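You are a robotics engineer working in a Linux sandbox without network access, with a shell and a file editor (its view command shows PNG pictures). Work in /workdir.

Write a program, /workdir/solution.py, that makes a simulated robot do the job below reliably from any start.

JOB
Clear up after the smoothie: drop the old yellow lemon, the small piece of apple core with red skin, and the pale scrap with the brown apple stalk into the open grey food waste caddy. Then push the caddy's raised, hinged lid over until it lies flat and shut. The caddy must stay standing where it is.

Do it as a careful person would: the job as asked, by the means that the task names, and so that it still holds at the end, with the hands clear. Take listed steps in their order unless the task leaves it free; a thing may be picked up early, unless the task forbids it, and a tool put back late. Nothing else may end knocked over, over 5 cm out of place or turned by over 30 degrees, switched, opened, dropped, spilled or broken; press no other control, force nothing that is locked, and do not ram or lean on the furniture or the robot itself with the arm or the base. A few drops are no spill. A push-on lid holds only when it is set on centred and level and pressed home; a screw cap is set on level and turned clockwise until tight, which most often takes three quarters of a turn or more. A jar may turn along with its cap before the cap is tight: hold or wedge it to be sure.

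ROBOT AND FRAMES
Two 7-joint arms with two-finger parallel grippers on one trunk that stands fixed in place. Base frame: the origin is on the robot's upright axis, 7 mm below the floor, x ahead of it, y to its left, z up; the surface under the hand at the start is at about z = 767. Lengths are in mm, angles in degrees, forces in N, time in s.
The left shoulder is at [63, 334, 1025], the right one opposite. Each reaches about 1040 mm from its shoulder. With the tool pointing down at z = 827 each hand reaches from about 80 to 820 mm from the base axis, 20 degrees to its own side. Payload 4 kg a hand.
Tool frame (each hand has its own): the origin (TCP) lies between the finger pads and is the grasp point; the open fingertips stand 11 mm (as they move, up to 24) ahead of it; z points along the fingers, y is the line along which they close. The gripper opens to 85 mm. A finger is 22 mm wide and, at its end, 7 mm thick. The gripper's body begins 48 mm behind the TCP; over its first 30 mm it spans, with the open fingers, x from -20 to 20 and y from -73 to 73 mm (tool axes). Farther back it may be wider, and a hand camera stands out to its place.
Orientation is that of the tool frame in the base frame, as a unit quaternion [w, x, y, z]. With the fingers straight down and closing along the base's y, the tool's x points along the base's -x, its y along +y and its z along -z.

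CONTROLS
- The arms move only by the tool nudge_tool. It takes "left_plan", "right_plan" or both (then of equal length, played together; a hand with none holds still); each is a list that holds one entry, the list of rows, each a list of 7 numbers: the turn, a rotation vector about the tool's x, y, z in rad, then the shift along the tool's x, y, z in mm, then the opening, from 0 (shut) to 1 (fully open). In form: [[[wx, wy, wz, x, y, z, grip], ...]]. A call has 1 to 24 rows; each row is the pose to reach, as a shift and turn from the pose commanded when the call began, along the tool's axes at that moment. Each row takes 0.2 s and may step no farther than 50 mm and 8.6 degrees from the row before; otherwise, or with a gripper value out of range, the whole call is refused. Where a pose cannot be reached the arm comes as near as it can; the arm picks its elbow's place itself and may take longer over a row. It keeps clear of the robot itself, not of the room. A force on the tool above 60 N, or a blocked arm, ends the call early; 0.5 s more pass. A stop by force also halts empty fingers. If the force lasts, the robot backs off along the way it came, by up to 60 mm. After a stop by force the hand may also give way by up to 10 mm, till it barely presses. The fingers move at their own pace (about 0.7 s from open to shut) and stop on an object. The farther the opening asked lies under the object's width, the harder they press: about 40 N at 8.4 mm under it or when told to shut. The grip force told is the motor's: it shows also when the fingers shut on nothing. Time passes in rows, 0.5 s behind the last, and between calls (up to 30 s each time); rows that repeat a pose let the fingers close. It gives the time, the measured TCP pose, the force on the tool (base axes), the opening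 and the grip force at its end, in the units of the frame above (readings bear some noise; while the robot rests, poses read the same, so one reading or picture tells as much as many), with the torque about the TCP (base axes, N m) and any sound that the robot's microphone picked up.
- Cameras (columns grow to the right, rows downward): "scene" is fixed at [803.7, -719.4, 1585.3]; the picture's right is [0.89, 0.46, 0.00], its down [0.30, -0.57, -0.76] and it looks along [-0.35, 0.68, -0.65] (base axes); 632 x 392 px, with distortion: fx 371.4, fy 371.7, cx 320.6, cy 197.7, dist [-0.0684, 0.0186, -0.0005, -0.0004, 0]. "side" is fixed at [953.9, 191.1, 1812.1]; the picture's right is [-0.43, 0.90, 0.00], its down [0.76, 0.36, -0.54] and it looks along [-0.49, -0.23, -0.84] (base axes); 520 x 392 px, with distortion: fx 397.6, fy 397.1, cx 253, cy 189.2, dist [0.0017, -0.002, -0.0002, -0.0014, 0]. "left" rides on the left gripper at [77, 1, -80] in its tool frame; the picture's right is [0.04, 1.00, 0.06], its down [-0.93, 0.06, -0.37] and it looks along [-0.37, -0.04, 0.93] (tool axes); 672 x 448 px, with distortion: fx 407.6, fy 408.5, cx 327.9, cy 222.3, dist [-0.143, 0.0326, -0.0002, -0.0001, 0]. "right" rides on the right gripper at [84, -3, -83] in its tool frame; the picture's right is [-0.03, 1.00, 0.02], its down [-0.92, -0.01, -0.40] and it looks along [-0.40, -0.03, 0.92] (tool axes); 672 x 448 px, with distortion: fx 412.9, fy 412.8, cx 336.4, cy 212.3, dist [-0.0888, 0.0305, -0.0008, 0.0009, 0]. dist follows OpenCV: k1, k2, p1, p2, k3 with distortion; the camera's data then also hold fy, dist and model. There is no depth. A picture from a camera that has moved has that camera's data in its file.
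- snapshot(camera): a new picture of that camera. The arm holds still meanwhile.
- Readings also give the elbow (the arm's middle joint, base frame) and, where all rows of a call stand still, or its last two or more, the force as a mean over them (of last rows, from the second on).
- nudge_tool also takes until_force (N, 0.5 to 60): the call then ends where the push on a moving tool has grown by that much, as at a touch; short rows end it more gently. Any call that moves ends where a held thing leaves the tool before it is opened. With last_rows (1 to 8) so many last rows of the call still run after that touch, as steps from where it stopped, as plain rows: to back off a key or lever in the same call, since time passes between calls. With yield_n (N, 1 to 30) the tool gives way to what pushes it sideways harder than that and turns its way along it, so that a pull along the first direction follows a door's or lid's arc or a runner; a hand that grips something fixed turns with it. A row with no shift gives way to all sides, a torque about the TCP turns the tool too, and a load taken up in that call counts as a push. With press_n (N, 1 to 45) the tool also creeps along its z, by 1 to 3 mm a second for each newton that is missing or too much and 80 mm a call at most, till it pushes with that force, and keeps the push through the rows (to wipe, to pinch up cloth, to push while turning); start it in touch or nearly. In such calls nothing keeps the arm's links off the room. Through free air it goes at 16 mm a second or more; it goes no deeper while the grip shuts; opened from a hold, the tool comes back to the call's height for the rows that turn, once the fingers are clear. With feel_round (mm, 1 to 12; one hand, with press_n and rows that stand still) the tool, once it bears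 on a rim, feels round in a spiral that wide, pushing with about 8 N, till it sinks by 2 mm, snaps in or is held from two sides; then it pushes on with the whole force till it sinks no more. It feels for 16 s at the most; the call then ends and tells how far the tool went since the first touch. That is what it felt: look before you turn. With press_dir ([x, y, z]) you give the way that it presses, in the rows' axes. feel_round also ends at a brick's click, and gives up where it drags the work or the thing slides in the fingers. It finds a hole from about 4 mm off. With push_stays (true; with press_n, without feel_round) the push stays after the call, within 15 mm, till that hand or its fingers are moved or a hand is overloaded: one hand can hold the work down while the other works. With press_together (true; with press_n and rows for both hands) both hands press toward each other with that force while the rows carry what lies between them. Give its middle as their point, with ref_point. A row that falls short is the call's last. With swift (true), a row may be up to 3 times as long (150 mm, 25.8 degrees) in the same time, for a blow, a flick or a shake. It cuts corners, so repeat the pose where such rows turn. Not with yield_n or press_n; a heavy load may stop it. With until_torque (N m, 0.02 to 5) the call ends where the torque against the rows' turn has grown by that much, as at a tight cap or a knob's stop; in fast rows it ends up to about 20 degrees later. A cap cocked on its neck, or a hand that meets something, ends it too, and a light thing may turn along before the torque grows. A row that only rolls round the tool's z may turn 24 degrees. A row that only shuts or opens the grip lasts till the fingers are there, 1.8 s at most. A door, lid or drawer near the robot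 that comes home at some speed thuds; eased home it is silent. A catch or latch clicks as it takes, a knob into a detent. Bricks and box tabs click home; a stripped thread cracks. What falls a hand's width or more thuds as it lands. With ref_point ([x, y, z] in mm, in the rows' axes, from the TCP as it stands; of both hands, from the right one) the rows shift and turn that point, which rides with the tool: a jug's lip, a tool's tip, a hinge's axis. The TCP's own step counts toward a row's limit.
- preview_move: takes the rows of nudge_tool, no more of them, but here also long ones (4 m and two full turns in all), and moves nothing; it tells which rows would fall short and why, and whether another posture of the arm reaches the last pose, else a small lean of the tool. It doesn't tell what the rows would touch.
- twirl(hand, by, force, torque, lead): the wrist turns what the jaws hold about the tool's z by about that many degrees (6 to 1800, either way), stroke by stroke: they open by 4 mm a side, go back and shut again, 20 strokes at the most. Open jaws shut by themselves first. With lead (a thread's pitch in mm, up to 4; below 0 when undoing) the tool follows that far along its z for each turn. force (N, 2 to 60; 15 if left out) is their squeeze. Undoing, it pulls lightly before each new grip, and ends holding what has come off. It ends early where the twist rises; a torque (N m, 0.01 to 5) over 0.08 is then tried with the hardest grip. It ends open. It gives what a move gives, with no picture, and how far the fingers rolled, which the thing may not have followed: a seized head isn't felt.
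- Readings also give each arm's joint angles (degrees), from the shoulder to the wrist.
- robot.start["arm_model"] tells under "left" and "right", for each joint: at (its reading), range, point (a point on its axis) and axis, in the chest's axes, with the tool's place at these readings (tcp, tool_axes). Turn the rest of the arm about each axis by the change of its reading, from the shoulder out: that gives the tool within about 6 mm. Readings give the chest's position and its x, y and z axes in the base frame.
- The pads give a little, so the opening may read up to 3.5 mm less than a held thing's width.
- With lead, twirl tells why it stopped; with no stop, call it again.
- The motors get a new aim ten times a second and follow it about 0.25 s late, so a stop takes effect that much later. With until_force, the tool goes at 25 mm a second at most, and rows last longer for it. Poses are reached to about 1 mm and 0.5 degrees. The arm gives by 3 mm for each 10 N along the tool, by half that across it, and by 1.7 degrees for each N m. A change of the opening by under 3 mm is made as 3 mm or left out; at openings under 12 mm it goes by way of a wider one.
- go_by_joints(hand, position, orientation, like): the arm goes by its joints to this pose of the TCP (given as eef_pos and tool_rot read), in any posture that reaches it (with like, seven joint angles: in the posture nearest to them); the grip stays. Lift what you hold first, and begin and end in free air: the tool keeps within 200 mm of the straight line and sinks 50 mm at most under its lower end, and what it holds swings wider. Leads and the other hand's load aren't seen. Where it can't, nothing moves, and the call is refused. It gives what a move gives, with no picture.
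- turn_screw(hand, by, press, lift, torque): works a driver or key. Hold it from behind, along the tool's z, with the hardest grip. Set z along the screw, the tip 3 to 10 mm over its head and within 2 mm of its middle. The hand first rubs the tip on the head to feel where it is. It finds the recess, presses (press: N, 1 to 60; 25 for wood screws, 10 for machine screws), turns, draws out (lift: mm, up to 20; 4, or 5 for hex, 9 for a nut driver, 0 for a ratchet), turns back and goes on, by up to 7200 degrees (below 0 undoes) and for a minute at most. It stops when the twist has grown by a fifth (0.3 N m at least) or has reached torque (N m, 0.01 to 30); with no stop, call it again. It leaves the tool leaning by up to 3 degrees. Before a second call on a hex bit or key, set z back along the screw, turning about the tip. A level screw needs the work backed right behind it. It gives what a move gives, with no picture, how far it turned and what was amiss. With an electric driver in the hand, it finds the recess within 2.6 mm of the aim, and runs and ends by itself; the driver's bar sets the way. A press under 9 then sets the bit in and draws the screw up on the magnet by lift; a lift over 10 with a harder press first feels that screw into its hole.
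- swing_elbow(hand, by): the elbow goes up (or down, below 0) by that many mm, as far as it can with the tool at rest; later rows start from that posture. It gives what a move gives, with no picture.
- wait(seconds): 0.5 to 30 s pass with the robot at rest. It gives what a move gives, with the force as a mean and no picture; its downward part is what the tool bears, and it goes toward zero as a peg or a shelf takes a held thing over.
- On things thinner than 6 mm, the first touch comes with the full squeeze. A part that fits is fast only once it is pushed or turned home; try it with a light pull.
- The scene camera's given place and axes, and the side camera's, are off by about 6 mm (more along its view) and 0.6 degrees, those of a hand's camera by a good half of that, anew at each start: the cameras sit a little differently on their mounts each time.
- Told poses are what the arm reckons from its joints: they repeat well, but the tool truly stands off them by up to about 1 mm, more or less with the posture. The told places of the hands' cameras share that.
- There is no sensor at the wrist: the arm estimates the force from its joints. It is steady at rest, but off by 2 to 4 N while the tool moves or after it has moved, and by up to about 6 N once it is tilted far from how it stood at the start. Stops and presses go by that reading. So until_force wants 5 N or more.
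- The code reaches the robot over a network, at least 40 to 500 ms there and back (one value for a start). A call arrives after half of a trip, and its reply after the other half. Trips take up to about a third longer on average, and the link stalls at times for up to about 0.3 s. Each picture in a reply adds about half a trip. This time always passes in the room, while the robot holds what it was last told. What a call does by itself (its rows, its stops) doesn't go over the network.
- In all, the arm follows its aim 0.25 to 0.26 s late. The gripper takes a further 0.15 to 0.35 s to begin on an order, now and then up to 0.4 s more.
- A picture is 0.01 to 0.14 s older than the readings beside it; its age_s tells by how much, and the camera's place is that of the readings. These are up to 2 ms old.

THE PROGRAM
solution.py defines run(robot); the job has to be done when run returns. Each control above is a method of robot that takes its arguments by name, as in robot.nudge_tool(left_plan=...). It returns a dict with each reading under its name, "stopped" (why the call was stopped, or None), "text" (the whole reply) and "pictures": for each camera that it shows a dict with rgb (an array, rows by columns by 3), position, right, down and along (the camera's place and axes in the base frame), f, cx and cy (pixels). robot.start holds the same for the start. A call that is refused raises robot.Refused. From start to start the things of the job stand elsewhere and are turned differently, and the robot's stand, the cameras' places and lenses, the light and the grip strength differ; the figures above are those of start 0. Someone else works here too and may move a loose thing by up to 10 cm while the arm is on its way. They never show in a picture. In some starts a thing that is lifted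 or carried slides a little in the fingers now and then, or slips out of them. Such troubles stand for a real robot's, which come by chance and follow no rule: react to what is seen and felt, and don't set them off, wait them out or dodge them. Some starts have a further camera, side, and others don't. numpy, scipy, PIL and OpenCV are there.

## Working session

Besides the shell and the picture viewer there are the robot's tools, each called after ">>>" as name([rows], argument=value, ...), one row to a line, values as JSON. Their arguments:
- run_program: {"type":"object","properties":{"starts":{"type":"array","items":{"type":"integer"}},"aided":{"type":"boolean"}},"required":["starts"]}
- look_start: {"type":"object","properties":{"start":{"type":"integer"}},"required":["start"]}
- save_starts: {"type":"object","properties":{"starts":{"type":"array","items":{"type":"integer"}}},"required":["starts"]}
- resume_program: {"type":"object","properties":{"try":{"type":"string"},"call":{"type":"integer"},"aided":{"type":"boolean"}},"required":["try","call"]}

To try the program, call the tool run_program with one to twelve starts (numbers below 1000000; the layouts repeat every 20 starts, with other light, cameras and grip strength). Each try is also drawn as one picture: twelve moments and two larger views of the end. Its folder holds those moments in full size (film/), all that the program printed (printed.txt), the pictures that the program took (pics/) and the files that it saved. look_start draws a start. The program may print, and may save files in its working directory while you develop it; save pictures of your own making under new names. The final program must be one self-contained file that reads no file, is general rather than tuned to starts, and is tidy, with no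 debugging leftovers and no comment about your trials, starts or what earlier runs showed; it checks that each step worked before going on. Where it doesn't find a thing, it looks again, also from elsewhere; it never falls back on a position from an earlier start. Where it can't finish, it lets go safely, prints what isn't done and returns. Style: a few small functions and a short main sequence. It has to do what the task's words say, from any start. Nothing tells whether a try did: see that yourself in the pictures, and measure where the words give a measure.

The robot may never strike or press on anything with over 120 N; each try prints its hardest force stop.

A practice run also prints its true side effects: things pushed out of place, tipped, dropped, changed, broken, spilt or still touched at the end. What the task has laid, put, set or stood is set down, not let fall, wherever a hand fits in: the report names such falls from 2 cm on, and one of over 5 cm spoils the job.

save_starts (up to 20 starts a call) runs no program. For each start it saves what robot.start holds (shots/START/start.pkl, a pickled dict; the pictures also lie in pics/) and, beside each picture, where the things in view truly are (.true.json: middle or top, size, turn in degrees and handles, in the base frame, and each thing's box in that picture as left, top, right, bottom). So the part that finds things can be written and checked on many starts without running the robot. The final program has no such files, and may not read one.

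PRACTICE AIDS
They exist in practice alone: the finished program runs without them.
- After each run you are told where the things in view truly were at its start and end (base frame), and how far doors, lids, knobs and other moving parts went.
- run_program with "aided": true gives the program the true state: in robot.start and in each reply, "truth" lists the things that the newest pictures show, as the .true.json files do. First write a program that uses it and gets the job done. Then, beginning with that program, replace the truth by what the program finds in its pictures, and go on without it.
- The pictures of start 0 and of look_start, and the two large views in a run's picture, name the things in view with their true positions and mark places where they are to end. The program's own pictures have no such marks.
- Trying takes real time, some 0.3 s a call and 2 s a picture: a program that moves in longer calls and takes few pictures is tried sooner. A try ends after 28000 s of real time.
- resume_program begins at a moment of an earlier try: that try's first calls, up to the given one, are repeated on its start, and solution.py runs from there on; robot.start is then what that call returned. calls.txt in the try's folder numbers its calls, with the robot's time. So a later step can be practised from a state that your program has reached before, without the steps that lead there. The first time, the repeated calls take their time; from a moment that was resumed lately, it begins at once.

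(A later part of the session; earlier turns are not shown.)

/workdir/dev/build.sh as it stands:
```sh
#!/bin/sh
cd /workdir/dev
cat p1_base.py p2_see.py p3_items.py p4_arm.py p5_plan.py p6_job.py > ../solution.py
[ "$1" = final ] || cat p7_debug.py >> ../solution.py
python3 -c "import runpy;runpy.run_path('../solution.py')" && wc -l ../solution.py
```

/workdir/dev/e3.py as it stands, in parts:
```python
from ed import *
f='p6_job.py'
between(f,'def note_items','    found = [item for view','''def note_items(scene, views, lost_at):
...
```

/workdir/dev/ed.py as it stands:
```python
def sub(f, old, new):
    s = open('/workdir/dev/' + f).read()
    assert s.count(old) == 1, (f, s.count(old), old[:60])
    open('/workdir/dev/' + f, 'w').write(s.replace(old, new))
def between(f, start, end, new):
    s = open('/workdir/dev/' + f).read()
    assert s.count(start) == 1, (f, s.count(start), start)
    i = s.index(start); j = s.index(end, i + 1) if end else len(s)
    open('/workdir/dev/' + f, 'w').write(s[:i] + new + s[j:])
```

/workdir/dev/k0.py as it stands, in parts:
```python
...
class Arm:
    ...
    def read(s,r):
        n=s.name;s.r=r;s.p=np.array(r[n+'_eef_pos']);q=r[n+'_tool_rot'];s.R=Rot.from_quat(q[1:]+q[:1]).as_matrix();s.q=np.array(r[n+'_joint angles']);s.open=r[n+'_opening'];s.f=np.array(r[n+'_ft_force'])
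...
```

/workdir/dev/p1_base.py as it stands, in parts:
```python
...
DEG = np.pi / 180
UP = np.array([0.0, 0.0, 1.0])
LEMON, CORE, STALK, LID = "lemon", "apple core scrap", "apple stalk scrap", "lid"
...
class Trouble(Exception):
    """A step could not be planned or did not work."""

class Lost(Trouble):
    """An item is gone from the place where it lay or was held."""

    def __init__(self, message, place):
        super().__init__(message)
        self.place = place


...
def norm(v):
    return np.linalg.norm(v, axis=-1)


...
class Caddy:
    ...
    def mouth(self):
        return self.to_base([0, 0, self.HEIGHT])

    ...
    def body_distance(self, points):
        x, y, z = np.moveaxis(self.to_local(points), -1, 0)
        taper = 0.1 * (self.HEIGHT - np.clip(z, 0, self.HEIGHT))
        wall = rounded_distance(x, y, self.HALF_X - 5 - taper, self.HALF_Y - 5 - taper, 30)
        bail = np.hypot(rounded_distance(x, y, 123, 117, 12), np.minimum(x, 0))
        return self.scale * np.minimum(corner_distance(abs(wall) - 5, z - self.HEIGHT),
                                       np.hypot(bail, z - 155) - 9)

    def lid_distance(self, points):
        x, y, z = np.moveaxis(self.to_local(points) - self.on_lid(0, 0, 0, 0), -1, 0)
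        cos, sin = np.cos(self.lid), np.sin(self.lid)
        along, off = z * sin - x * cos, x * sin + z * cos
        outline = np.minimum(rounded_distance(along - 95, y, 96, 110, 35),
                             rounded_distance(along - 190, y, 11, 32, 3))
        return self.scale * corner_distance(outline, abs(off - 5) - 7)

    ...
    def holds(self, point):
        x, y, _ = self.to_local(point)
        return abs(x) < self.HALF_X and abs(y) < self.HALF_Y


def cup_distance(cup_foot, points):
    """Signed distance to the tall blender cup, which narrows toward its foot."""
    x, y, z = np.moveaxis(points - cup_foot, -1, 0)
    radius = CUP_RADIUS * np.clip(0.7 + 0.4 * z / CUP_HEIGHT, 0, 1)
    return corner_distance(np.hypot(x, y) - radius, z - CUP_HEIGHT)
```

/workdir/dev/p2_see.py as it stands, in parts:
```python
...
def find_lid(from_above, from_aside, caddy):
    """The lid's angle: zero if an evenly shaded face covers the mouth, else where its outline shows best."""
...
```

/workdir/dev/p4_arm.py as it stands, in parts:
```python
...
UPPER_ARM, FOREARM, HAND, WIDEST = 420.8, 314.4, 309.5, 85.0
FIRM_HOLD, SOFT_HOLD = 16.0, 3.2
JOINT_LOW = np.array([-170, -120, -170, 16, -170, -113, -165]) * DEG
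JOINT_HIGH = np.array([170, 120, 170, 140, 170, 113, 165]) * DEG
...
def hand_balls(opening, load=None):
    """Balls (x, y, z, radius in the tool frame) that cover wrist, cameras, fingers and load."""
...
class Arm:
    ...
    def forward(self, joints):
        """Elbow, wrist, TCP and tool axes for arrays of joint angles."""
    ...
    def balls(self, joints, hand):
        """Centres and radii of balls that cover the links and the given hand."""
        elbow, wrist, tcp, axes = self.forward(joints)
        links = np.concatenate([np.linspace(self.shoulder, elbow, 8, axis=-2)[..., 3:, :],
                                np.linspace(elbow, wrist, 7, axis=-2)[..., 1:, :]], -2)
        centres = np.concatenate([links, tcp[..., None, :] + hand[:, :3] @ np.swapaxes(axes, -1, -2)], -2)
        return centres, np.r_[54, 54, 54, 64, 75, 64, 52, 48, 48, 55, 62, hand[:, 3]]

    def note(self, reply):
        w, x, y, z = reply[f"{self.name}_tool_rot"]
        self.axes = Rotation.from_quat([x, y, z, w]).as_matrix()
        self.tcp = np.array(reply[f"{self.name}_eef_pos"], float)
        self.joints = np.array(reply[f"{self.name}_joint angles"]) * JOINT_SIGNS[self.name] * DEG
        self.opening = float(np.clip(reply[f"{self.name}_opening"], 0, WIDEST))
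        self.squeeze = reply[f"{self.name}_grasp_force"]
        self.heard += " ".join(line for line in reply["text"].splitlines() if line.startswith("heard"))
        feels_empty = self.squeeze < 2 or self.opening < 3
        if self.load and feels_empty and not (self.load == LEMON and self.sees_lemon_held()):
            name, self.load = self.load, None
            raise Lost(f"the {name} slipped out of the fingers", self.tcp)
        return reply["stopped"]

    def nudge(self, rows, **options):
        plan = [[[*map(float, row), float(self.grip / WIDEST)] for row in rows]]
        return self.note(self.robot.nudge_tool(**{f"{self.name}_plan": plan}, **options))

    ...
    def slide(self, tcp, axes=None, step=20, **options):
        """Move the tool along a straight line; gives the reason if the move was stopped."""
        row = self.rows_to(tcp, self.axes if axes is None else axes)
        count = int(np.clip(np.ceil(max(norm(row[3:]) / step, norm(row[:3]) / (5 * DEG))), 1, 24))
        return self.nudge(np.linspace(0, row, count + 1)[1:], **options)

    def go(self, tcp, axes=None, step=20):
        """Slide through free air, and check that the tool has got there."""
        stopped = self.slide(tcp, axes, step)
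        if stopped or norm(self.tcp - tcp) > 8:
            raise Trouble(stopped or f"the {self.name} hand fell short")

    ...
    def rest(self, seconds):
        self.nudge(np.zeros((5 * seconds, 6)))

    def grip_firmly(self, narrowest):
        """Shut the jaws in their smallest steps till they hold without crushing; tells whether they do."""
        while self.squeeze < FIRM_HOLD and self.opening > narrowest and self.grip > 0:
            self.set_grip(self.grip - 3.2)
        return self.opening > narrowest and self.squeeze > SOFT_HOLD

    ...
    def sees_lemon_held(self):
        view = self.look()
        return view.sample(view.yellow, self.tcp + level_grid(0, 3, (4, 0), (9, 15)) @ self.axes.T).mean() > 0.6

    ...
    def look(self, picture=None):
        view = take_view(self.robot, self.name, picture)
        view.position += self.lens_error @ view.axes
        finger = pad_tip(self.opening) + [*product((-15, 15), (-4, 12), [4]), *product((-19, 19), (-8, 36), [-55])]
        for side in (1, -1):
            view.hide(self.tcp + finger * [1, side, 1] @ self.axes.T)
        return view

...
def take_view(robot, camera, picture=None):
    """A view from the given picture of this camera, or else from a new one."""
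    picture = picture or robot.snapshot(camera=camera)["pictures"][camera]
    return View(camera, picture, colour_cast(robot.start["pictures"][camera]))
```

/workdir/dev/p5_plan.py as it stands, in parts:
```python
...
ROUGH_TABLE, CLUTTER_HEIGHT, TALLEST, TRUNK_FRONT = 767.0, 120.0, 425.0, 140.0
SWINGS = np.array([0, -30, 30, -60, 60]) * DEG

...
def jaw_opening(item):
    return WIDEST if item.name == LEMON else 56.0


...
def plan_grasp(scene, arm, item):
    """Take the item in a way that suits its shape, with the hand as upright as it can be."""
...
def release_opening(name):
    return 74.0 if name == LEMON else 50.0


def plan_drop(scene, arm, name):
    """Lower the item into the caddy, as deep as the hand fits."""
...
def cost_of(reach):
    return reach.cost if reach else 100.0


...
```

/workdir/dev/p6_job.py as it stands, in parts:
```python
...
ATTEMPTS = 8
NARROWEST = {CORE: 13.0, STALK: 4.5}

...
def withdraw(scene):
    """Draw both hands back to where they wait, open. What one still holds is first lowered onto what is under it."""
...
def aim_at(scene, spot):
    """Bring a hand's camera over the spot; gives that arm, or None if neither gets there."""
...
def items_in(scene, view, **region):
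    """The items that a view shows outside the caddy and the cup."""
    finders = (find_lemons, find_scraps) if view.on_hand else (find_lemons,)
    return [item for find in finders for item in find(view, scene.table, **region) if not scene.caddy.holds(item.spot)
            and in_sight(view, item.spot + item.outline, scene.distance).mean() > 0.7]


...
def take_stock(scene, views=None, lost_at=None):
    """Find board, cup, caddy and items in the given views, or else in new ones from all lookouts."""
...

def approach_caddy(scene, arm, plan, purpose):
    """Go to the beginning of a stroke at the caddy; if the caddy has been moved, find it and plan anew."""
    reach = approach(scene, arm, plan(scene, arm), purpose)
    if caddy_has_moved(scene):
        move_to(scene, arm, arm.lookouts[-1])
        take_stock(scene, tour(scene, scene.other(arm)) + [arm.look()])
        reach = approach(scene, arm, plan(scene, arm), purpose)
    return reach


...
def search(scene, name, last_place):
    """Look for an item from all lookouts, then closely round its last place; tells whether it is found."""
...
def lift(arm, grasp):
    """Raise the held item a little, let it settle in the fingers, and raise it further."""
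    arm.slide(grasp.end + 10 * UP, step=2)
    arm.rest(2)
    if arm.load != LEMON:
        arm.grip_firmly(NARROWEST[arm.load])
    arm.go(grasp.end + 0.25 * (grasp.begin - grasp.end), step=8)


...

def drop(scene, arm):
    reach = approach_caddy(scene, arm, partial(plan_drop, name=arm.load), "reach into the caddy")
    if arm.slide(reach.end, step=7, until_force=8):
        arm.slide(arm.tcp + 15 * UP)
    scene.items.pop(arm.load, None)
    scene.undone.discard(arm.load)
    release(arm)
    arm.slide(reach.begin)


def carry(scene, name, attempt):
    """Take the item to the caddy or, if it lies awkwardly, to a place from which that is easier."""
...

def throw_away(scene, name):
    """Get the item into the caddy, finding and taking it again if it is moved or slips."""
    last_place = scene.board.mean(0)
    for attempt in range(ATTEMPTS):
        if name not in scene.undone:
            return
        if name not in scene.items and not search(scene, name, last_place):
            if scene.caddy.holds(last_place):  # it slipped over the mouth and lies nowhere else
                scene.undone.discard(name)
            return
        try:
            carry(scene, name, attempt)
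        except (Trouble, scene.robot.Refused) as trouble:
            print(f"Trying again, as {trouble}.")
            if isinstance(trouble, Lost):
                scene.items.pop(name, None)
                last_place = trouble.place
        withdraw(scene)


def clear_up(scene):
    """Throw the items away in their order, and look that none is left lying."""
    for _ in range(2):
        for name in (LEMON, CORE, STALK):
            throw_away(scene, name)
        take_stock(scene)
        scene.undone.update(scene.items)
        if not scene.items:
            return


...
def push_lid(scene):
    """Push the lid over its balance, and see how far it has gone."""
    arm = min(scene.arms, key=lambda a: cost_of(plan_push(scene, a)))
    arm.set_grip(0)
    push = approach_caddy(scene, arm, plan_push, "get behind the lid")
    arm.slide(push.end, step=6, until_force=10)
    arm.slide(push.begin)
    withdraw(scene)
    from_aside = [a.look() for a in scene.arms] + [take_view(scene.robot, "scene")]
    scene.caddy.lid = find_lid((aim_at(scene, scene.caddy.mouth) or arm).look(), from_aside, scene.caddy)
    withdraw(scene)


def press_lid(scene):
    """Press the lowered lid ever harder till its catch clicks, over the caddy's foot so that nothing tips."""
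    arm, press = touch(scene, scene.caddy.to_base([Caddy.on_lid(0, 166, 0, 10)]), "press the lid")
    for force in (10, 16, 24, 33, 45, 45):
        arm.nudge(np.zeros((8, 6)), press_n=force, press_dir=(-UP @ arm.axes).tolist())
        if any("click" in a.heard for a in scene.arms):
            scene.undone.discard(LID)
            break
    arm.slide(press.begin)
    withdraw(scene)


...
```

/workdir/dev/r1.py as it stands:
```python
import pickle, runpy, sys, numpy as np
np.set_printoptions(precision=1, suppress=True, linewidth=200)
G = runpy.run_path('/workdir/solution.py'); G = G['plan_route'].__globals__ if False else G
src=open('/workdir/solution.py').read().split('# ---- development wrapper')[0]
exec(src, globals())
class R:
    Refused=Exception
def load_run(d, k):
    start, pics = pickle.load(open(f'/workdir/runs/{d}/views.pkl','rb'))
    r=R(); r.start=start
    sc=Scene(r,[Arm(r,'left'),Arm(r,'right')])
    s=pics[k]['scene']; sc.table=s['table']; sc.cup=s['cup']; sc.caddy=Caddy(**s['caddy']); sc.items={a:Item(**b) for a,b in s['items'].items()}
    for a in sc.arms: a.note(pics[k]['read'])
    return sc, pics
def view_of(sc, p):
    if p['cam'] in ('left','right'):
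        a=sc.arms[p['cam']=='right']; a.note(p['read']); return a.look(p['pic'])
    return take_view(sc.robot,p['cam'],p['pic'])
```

```bash
cd /workdir/dev && grep -h -B1 "# take_stock" ../runs/03[2-5]_*/log.txt | grep fit_caddy | sed 's/.*fit_caddy (//; s/,.*//' | sort -n | tr '\n' ' '; echo; cat > r3.py <<'E'
exec(open('r1.py').read())
import glob,os
from multiprocessing import Pool
def one(d):
    d=os.path.basename(d); sc,pics=load_run(d,10); out=[]
    idx=[k for k,p in enumerate(pics) if p['where'].endswith('tour')]
    for j in range(0,len(idx)-5,6):
        views=[view_of(sc,pics[k]) for k in idx[j:j+6]]
        found=[i for v in views for i in items_in(sc,v) if i.name!=LEMON]
        gs=[]
        for it in found:
            g=[i for i in found if norm(i.spot-it.spot)<15]
            if not any(i.on_board for i in g) and all(norm(it.spot-x[0])>22 for x in gs): gs.append((it.spot,len(g),sum(i.alone for i in g),it.area))
        out.append(f'{d} {idx[j]}: '+' '.join('(%d,%d n%d al%d a%d)'%(s[0],s[1],n,a,ar) for s,n,a,ar in gs if a>0)+' +%d'%sum(a==0 for s,n,a,ar in gs))
    return '\n'.join(out)
with Pool(2) as p:
    for o in p.imap(one,sorted(glob.glob('/workdir/runs/03[45]_start*'))): print(o)
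E
time python3 r3.py
```

```text
131 219 238 247 251 260 264 265 266 270 271 275 277 281 287 290 294 295 302 304 309 311 312 314 315 315 321 323 328 328 330 330 331 334 334 335 336 338 344 344 344 345 346 348 351 352 352 354 355 356 361 362 362 363 365 365 365 365 366 367 367 368 369 369 370 370 371 372 374 375 376 381 383 383 384 385 392 392 393 400 407 407 408 408 409 413 414 417 418 418 422 423 425 426 428 428 428 428 429 430 431 435 435 436 436 440 440 441 443 443 444 448 451 455 456 457 458 459 461 462 462 463 463 465 466 467 477 479 481 487 496 499 501 502 504 505 509 513 514 518 537 542 546 565 572 575 595 606 
034_start200 0: (912,649 n1 al1 a106) +6
034_start200 23:  +6
034_start201 0:  +4
034_start201 23:  +4
034_start202 0:  +9
034_start202 29:  +8
034_start203 0:  +6
034_start203 15:  +5
034_start203 32:  +5
034_start204 0: (870,633 n1 al1 a128) +4
034_start204 17: (870,634 n3 al2 a76) +4
034_start204 36:  +5
034_start205 0:  +5
034_start205 23:  +5
034_start206 0: (490,664 n1 al1 a255) +5
034_start206 15: (1167,664 n1 al1 a141) (494,665 n1 al1 a132) (813,-435 n1 al1 a584) +4
034_start206 35: (489,665 n1 al1 a142) (1202,448 n1 al1 a215) +5
034_start207 0: (1076,504 n1 al1 a134) (1128,561 n1 al1 a120) +7
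034_start207 23: (1060,330 n1 al1 a82) (1129,560 n1 al1 a168) +10
034_start208 0:  +7
034_start208 23:  +6
034_start209 0: (1107,-213 n1 al1 a131) (993,618 n1 al1 a81) +13
034_start209 23: (1061,763 n1 al1 a297) +12
034_start210 0:  +6
034_start210 25:  +4
034_start211 0: (1113,718 n1 al1 a211) +7
034_start211 23: (1116,718 n1 al1 a359) +9
035_start212 0: (937,574 n1 al1 a159) (940,401 n1 al1 a145) (788,-607 n1 al1 a138) +8
035_start212 23: (938,575 n1 al1 a88) (936,402 n1 al1 a110) (788,-607 n1 al1 a160) +7
035_start213 0: (711,-562 n1 al1 a619) +8
035_start213 23: (713,-565 n1 al1 a593) +7
035_start214 0: (194,136 n1 al1 a113) (1120,440 n1 al1 a123) (1138,454 n1 al1 a115) (856,-486 n1 al1 a106) +6
035_start214 15: (193,137 n1 al1 a84) (1119,442 n1 al1 a109) (856,-485 n1 al1 a105) (401,-456 n1 al1 a465) +5
035_start214 34: (1120,440 n1 al1 a74) (1138,454 n1 al1 a149) (857,-486 n1 al1 a111) (400,-456 n1 al1 a452) +6
035_start215 0: (984,616 n1 al1 a82) +4
035_start215 27: (984,617 n2 al2 a146) +4
035_start216 0: (1066,615 n1 al1 a155) +8
035_start216 23:  +7
035_start217 0:  +7
035_start217 23:  +6
035_start218 0: (198,122 n1 al1 a129) (771,-712 n1 al1 a235) +8
035_start218 30: (771,-711 n1 al1 a237) +9
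035_start219 0: (1020,700 n1 al1 a150) +5
035_start219 23: (1020,701 n1 al1 a168) +4
035_start226 0: (972,-576 n1 al1 a194) +9
035_start226 25: (496,680 n1 al1 a77) (1201,478 n1 al1 a121) +6
035_start232 0:  +6
035_start232 15:  +5
035_start232 34: (937,396 n1 al1 a119) +4
035_start235 0:  +6
035_start235 27:  +6
035_start238 0: (1019,427 n2 al2 a106) +9
035_start238 27: (1018,427 n2 al2 a144) +8
real	1m42.194s
user	2m56.246s
sys	0m20.714s
```

```bash
cd /workdir/dev && cat > r4.py <<'E'
exec(open('r1.py').read())
import glob,os,time
from multiprocessing import Pool
OLD=np.r_[54, 54, 54, 64, 75, 64, 52, 48, 48, 55, 62]
def drift(arm,reach):
    q=reach.joints.copy(); out=[q.copy()]
    for p in np.linspace(reach.begin,reach.end,13)[1:]:
        for _ in range(2):
            Q=q+np.vstack([np.zeros(7),1e-4*np.eye(7)]); _,_,t,a=arm.forward(Q)
            e=np.hstack([(p-t)/1000,Rotation.from_matrix(reach.axes@np.swapaxes(a,1,2)).as_rotvec()])
            J=(e[0]-e[1:]).T/1e-4; q=q+np.linalg.pinv(J)@e[0]
        out.append(q.copy())
    return np.array(out)
def gaps(sc,arm,reach,hand):
    if not reach: return 'NONE'
    q=drift(arm,reach); c,r=arm.balls(q,hand); r[:11]=OLD
    gl=sc.caddy.lid_distance(c)-r; gc=np.minimum(cup_distance(sc.cup,c),sc.caddy.body_distance(c))-r
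    f=lambda g:'%d'%g if g<50 else '-'
    return '%s c%.1f s%d>%d L%s/%s C%s/%s'%(arm.name[0],reach.cost,q[0,2]/DEG,q[-1,2]/DEG,f(gl[:,:11].min()),f(gl[:,11:].min()),f(gc[:,:11].min()),f(gc[:,11:].min()))
def one(d):
    d=os.path.basename(d); sc,pics=load_run(d,8); out=[d[-3:]]
    for a in sc.arms: a.joints=a.lookouts[-1]
    for name in (LEMON,CORE,STALK):
        G={a:plan_grasp(sc,a,sc.items[name]) for a in sc.arms}; D={a:plan_drop(sc,a,name) for a in sc.arms}
        g={a:cost_of(G[a]) for a in G}; dr={a:cost_of(D[a]) for a in D}
        taker,dropper=min(g,key=g.get),min(dr,key=dr.get); single=min(sc.arms,key=lambda a:g[a]+dr[a])
        if g[single]+dr[single]<g[taker]+dr[dropper]+2.2: taker=dropper=single
        out.append('[%s | %s]'%(gaps(sc,taker,G[taker],hand_balls(jaw_opening(sc.items[name]))),gaps(sc,dropper,D[dropper],hand_balls(release_opening(name),name))))
    return ' '.join(out).replace(' L-/-','').replace(' C-/-','').replace(' s0>0','')
with Pool(2) as p:
    for o in p.imap(one,sorted(glob.glob('/workdir/runs/03[45]_start2[01]*'))): print(o)
E
time python3 r4.py
```

```text
200 [l c0.2 C-/38 | l c1.6 L-/49 C-/26] [l c2.1 | l c1.3 L-/47 C-/32] [l c0.2 | l c1.3 L-/47 C-/32]
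201 [r c0.5 | r c1.8 L-/42 C-/22] [l c0.2 | l c1.7 L-/44 C-/32] [l c0.3 C-/31 | l c1.7 L-/44 C-/32]
202 [r c0.3 | r c1.3 L-/31 C-/31] [l c0.2 | l c1.8 L-/31 C-/30] [l c1.6 | l c1.8 L-/31 C-/30]
203 [r c0.7 C-/32 | r c1.2 L-/37 C-/30] [l c0.7 C-/24 | l c1.5 L-/42 C-/37] [l c0.2 | l c1.5 L-/42 C-/37]
204 [r c0.3 | r c1.7 L-/31 C-/29] [l c0.1 | r c1.5 L-/33 C-/32] [r c0.9 L34/- | r c1.5 L-/33 C-/32]
205 [l c0.4 C-/32 | l c1.3 L-/37 C-/30] [l c9.1 s-59>-59 L38/- | l c1.2 L-/37 C-/37] [l c0.5 | l c1.2 L-/37 C-/37]
206 [r c1.4 C-/28 | r c1.4 L-/37 C-/30] [r c2.9 L34/- | r c1.3 L-/37 C-/37] [l c2.7 s0>-3 C32/33 | r c1.3 L-/37 C-/37]
207 [r c0.3 | r c2.2 L-/24 C-/29] [r c3.0 | r c1.8 L-/25 C-/25] [r c1.4 s-29>-28 L32/- | r c1.8 L-/25 C-/25]
208 [r c0.3 | r c2.2 L-/30 C-/26] [r c4.3 s0>6 | r c1.9 L-/32 C-/32] [r c1.7 s-29>-29 L46/- | r c1.9 L-/32 C-/32]
209 [r c0.3 | r c2.1 L-/25 C-/30] [l c1.3 C-/46 | l c2.5 L-/33 C-/35] [l c0.8 | l c2.5 L-/33 C-/35]
210 [r c0.3 | r c1.8 L-/39 C-/36] [l c3.4 | r c1.6 L-/40 C-/32] [r c0.8 | r c1.6 L-/40 C-/32]
211 [l c0.5 C-/36 | l c1.2 L-/39 C-/32] [l c2.0 | l c1.2 L-/39 C-/39] [l c8.3 C-/12 | l c1.2 L-/39 C-/39]
212 [r c0.3 | r c1.2 L-/35 C-/30] [r c1.4 | r c1.1 L-/35 C-/39] [r c0.3 | r c1.1 L-/35 C-/39]
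213 [r c0.3 | r c1.4 L39/35 C-/27] [l c1.8 | l c1.7 L-/41 C-/33] [l c0.3 | l c1.7 L-/41 C-/33]
214 [r c0.3 C-/48 | r c1.7 L-/33 C-/27] [r c3.2 C-/38 | r c1.4 L-/33 C-/35] [l c1.2 | l c2.7 s0>2 L-/38 C-/28]
215 [r c1.8 | r c1.9 L-/36 C-/28] [l c0.7 C-/29 | r c1.6 L-/34 C-/33] [l c1.4 | r c1.6 L-/34 C-/33]
216 [r c0.3 | r c1.8 L-/27 C-/32] [r c3.3 s-59>-55 L23/- | r c1.5 L-/27 C-/27] [r c8.1 s-59>-57 L25/- | r c1.5 L-/27 C-/27]
217 [r c0.3 | r c1.9 s0>1 L-/45 C-/24] [r c4.8 s0>-1 | r c1.5 s0>1 L-/43 C-/30] [r c2.7 C48/- | r c1.5 s0>1 L-/43 C-/30]
218 [r c0.3 | r c1.5 L-/34 C-/31] [l c4.5 C47/- | r c1.4 L-/36 C-/34] [l c1.4 C30/30 | r c1.4 L-/36 C-/34]
219 [r c0.6 | r c1.6 L-/33 C-/30] [l c0.2 | l c2.0 L-/38 C-/32] [l c0.6 | l c2.0 L-/38 C-/32]
real	3m2.569s
user	5m16.992s
sys	0m27.177s
```

```bash
cd /workdir/dev && python3 - <<'E'
from ed import *
sub('p4_arm.py', "np.r_[54, 54, 54, 64, 75, 64, 52, 48, 48, 55, 62, hand[:, 3]]", "np.r_[LINK_RADII, hand[:, 3]]")
sub('p4_arm.py', "FIRM_HOLD, SOFT_HOLD =", "LINK_RADII = [74, 78, 80, 82, 84, 72, 60, 56, 56, 60, 64]\nFIRM_HOLD, SOFT_HOLD =")
sub('p5_plan.py', "[0, -30, 30, -60, 60]", "[0, -30, 30, -60, 60, -85, 85]")
E
./build.sh; time python3 r4.py
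```

```text
1318 ../solution.py
200 [l c0.2 C-/38 | l c1.6 L-/49 C-/26] [l c2.1 | l c1.3 L-/47 C-/32] [l c0.2 | l c1.3 L-/47 C-/32]
201 [r c0.5 | r c1.8 L-/42 C-/22] [l c0.2 | l c1.7 L-/44 C-/32] [l c0.3 C-/31 | l c1.7 L-/44 C-/32]
202 [r c0.3 | r c1.3 L-/31 C-/31] [l c0.2 | l c1.8 L-/31 C-/30] [l c1.6 | l c1.8 L-/31 C-/30]
203 [r c0.7 C-/32 | r c1.2 L-/37 C-/30] [l c0.7 C-/24 | l c1.5 L-/42 C-/37] [l c0.2 | l c1.5 L-/42 C-/37]
204 [r c0.3 | r c1.7 L-/31 C-/29] [l c0.1 | r c1.5 L-/33 C-/32] [r c1.0 s-29>-28 L39/- | r c1.5 L-/33 C-/32]
205 [l c0.4 C-/32 | l c1.3 L-/37 C-/30] [l c9.4 s-59>-59 L38/- | l c1.2 L-/37 C-/37] [l c0.5 | l c1.2 L-/37 C-/37]
206 [r c1.4 C-/28 | r c1.4 L-/37 C-/30] [r c3.2 L45/- | r c1.3 L-/37 C-/37] [l c2.7 s0>-3 C36/34 | r c1.3 L-/37 C-/37]
207 [r c0.3 | r c2.2 L-/24 C-/29] [r c3.0 | r c1.8 L-/25 C-/25] [r c1.6 s-29>-27 L43/- | r c1.8 L-/25 C-/25]
208 [r c0.3 | r c2.2 L-/30 C-/26] [r c4.3 s0>6 | r c1.9 L-/32 C-/32] [r c1.7 s-29>-29 L46/- | r c1.9 L-/32 C-/32]
209 [r c0.3 | r c2.1 L-/25 C-/30] [l c1.3 C-/46 | l c2.5 L-/33 C-/35] [l c0.8 | l c2.5 L-/33 C-/35]
210 [r c0.3 | r c1.8 L-/39 C-/36] [l c3.4 | r c1.6 L-/40 C-/32] [r c0.8 | r c1.6 L-/40 C-/32]
211 [l c0.5 C-/36 | l c1.2 L-/39 C-/32] [l c2.0 | l c1.2 L-/39 C-/39] [l c8.3 C-/12 | l c1.2 L-/39 C-/39]
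212 [r c0.3 | r c1.2 L-/35 C-/30] [r c1.4 | r c1.1 L-/35 C-/39] [r c0.3 | r c1.1 L-/35 C-/39]
213 [r c0.3 | r c1.4 L39/35 C-/27] [l c1.8 | l c1.7 L-/41 C-/33] [l c0.3 | l c1.7 L-/41 C-/33]
214 [r c0.3 C-/48 | r c1.7 L-/33 C-/27] [r c3.2 C-/38 | r c1.4 L-/33 C-/35] [l c1.2 | l c2.7 s0>2 L-/38 C-/28]
215 [r c1.8 | r c1.9 L-/36 C-/28] [l c0.7 C-/29 | r c1.6 L-/34 C-/33] [l c1.4 | r c1.6 L-/34 C-/33]
216 [r c0.3 | r c1.8 L-/27 C-/32] [r c3.9 s-85>-79 | r c1.5 L-/27 C-/27] [r c9.2 s-85>-81 | r c1.5 L-/27 C-/27]
217 [r c0.3 | r c1.9 s0>1 L-/45 C-/24] [r c4.8 s0>-1 | r c1.5 s0>1 L-/43 C-/30] [r c2.7 C48/- | r c1.5 s0>1 L-/43 C-/30]
218 [r c0.3 | r c1.5 L-/34 C-/31] [l c4.5 C47/- | r c1.4 L-/36 C-/34] [l c1.6 C30/30 | r c1.4 L-/36 C-/34]
219 [r c0.6 | r c1.6 L-/33 C-/30] [l c0.2 | l c2.0 L-/38 C-/32] [l c0.6 | l c2.0 L-/38 C-/32]
real	3m35.913s
user	6m19.556s
sys	0m30.542s
```

```bash
cd /workdir/dev && python3 - <<'E'
from ed import *
between('p4_arm.py', "        feels_empty =", "    def nudge(", '''        if self.load:
            self.keep_hold()
        return reply["stopped"]

    def keep_hold(self):
        """Check that the load is still between the jaws, and tighten them on a scrap that has settled."""
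        name, self.load = self.load, None
        held = (self.squeeze > 2 or self.sees_lemon_held()) if name == LEMON else self.grip_firmly(THINNEST)
        if not held:
            raise Lost(f"the {name} slipped out of the fingers", self.tcp)
        self.load = name

''')
sub('p4_arm.py', "FIRM_HOLD, SOFT_HOLD = 16.0, 3.2\n", "FIRM_HOLD, SOFT_HOLD, THINNEST = 16.0, 3.2, 4.5\n")
sub('p6_job.py', "{CORE: 13.0, STALK: 4.5}", "{CORE: 13.0, STALK: THINNEST}")
sub('p6_job.py', """    if arm.load != LEMON:
        arm.grip_firmly(NARROWEST[arm.load])
""", "")
E
sed -n 1,20p p8_test.py
```

```text
_done = set()
_swing = Arm.swing_to
def _sw(self, joints):
    _swing(self, joints)
    if self.load == LEMON and 'lemon' not in _done:
        _done.add('lemon'); g = self.grip; self.load = None; self.set_grip(g + 12); self.load = LEMON; self.set_grip(g)
Arm.swing_to = _sw
_sn = sight_near
def sight_near(scene, arm, name, spot):
    r = _sn(scene, arm, name, spot)
    if r and name == CORE and 'core' not in _done:
        _done.add('core'); r = replace(r, spot=r.spot + 85 * unit(scene.board.mean(0) - [100, 0, 0] - r.spot))
    return r
_chm = caddy_has_moved
def caddy_has_moved(scene):
    for a in scene.arms:
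        if a.load == STALK and 'stalk' not in _done:
            _done.add('stalk'); a.set_grip(30)
    return _chm(scene)
```

```bash
cd /workdir/dev && python3 - <<'E'
from ed import *
between('p4_arm.py', "    def keep_hold(", "    def nudge(", '''    def keep_hold(self):
        """Check that the load is still between the jaws, and tighten them on a scrap that has slid."""
        name, self.load = self.load, None
        if name == LEMON:
            held = self.squeeze > 2 or self.sees_lemon_held()
        else:
            held = self.grip_firmly(THINNEST, 0.75 * FIRM_HOLD)
        if not held:
            raise Lost(f"the {name} slipped out of the fingers", self.tcp)
        self.load = name

''')
sub('p4_arm.py', "def grip_firmly(self, narrowest):", "def grip_firmly(self, narrowest, force=FIRM_HOLD):")
sub('p4_arm.py', "while self.squeeze < FIRM_HOLD and", "while self.squeeze < force and")
sub('p6_job.py', "{CORE: 13.0, STALK: THINNEST}", "{LEMON: 35.0, CORE: 13.0, STALK: THINNEST}")
sub('p6_job.py', """    arm.rest(2)
    arm.go(grasp.end + 0.25""", """    arm.rest(2)
    if arm.opening < NARROWEST[arm.load]:
        raise Trouble(f"the {arm.load} is held only by its edge")
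    arm.go(grasp.end + 0.25""")
sub('p1_base.py', '''class Lost(Trouble):''', '''class Blocked(Trouble):
    """The hand met something on its way into the caddy."""


class Lost(Trouble):''')
sub('p6_job.py', """    if arm.slide(reach.end, step=7, until_force=8):
        arm.slide(arm.tcp + 15 * UP)
""", """    if arm.slide(reach.end, step=7, until_force=8):
        if arm.tcp[2] > scene.caddy.mouth[2] + 20:
            arm.slide(reach.begin)
            raise Blocked("the way into the caddy is blocked")
        arm.slide(arm.tcp + 15 * UP)
""")
sub('p6_job.py', '''def drop(scene, arm):
''', '''def drop(scene, arm):
    """Lower the held item into the caddy's mouth and let it go."""
''')
sub('p6_job.py', '''def approach_caddy(''', '''def see_lid(scene):
    """Look how far the lid stands open; gives its angle."""
    from_aside = [arm.look() for arm in scene.arms] + [take_view(scene.robot, "scene")]
    arm = aim_at(scene, scene.caddy.mouth)
    scene.caddy.lid = find_lid(arm.look() if arm else from_aside[-1], from_aside, scene.caddy)
    withdraw(scene)
    return scene.caddy.lid


def approach_caddy(''')
between('p6_job.py', '''    from_aside = [a.look() for a in scene.arms]''', "\n\ndef press_lid", "    see_lid(scene)\n")
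between('p6_job.py', "def throw_away(", "def clear_up(", '''def try_to_carry(scene, name, attempt):
    """Carry the item and draw the hands back; gives the trouble that came up, if any."""
    try:
        carry(scene, name, attempt)
    except (Trouble, scene.robot.Refused) as trouble:
        print(f"Trying again, as {trouble}.")
        return trouble
    finally:
        withdraw(scene)


def throw_away(scene, name):
    """Get the item into the caddy, finding and taking it again if it is moved or slips."""
    last_place = scene.board.mean(0)
    for attempt in range(ATTEMPTS):
        if name not in scene.undone:
            return
        if name not in scene.items and not search(scene, name, last_place):
            if scene.caddy.holds(last_place):  # it slipped over the mouth and lies nowhere else
                scene.undone.discard(name)
            return
        trouble = try_to_carry(scene, name, attempt)
        if isinstance(trouble, Lost):
            scene.items.pop(name, None)
            last_place = trouble.place
        elif isinstance(trouble, Blocked):
            take_stock(scene)
            if see_lid(scene) < 45 * DEG:
                raise Trouble("the lid has come down too early")


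''')
E
./build.sh; cat t_lid.py
```

```text
1353 ../solution.py
from common import *
exec(src(6))
def sh(views,caddy):
    mouth = caddy.to_base(level_grid(Caddy.HEIGHT + 8, 5, (0, 0), (65, 75)))
    return [round(float(np.ptp(np.percentile(v.sample(v.lightness, mouth)[v.shows(mouth)],[10,90]))),2) if v.shows(mouth).mean() > 0.5 else None for v in views]
for i in range(20):
    g,T=gt(i); W=old_views(i,globals()); c=Caddy(xyz(g[0],g[1],g[4]),g[2],g[3])
    vs=[v for n,v in W.items() if n[0]=='R']+[W['0scene']]
    print(i,sh(vs,c),find_lid(vs,c)/DEG)
V=run_views('009_start60',globals()); c=Caddy(**V[33][1]['scene']['caddy'])
for ks in ((33,34),(39,40)):
    vs=[V[k][0] for k in ks]; print(sh(vs,c),find_lid(vs,c)/DEG)
```

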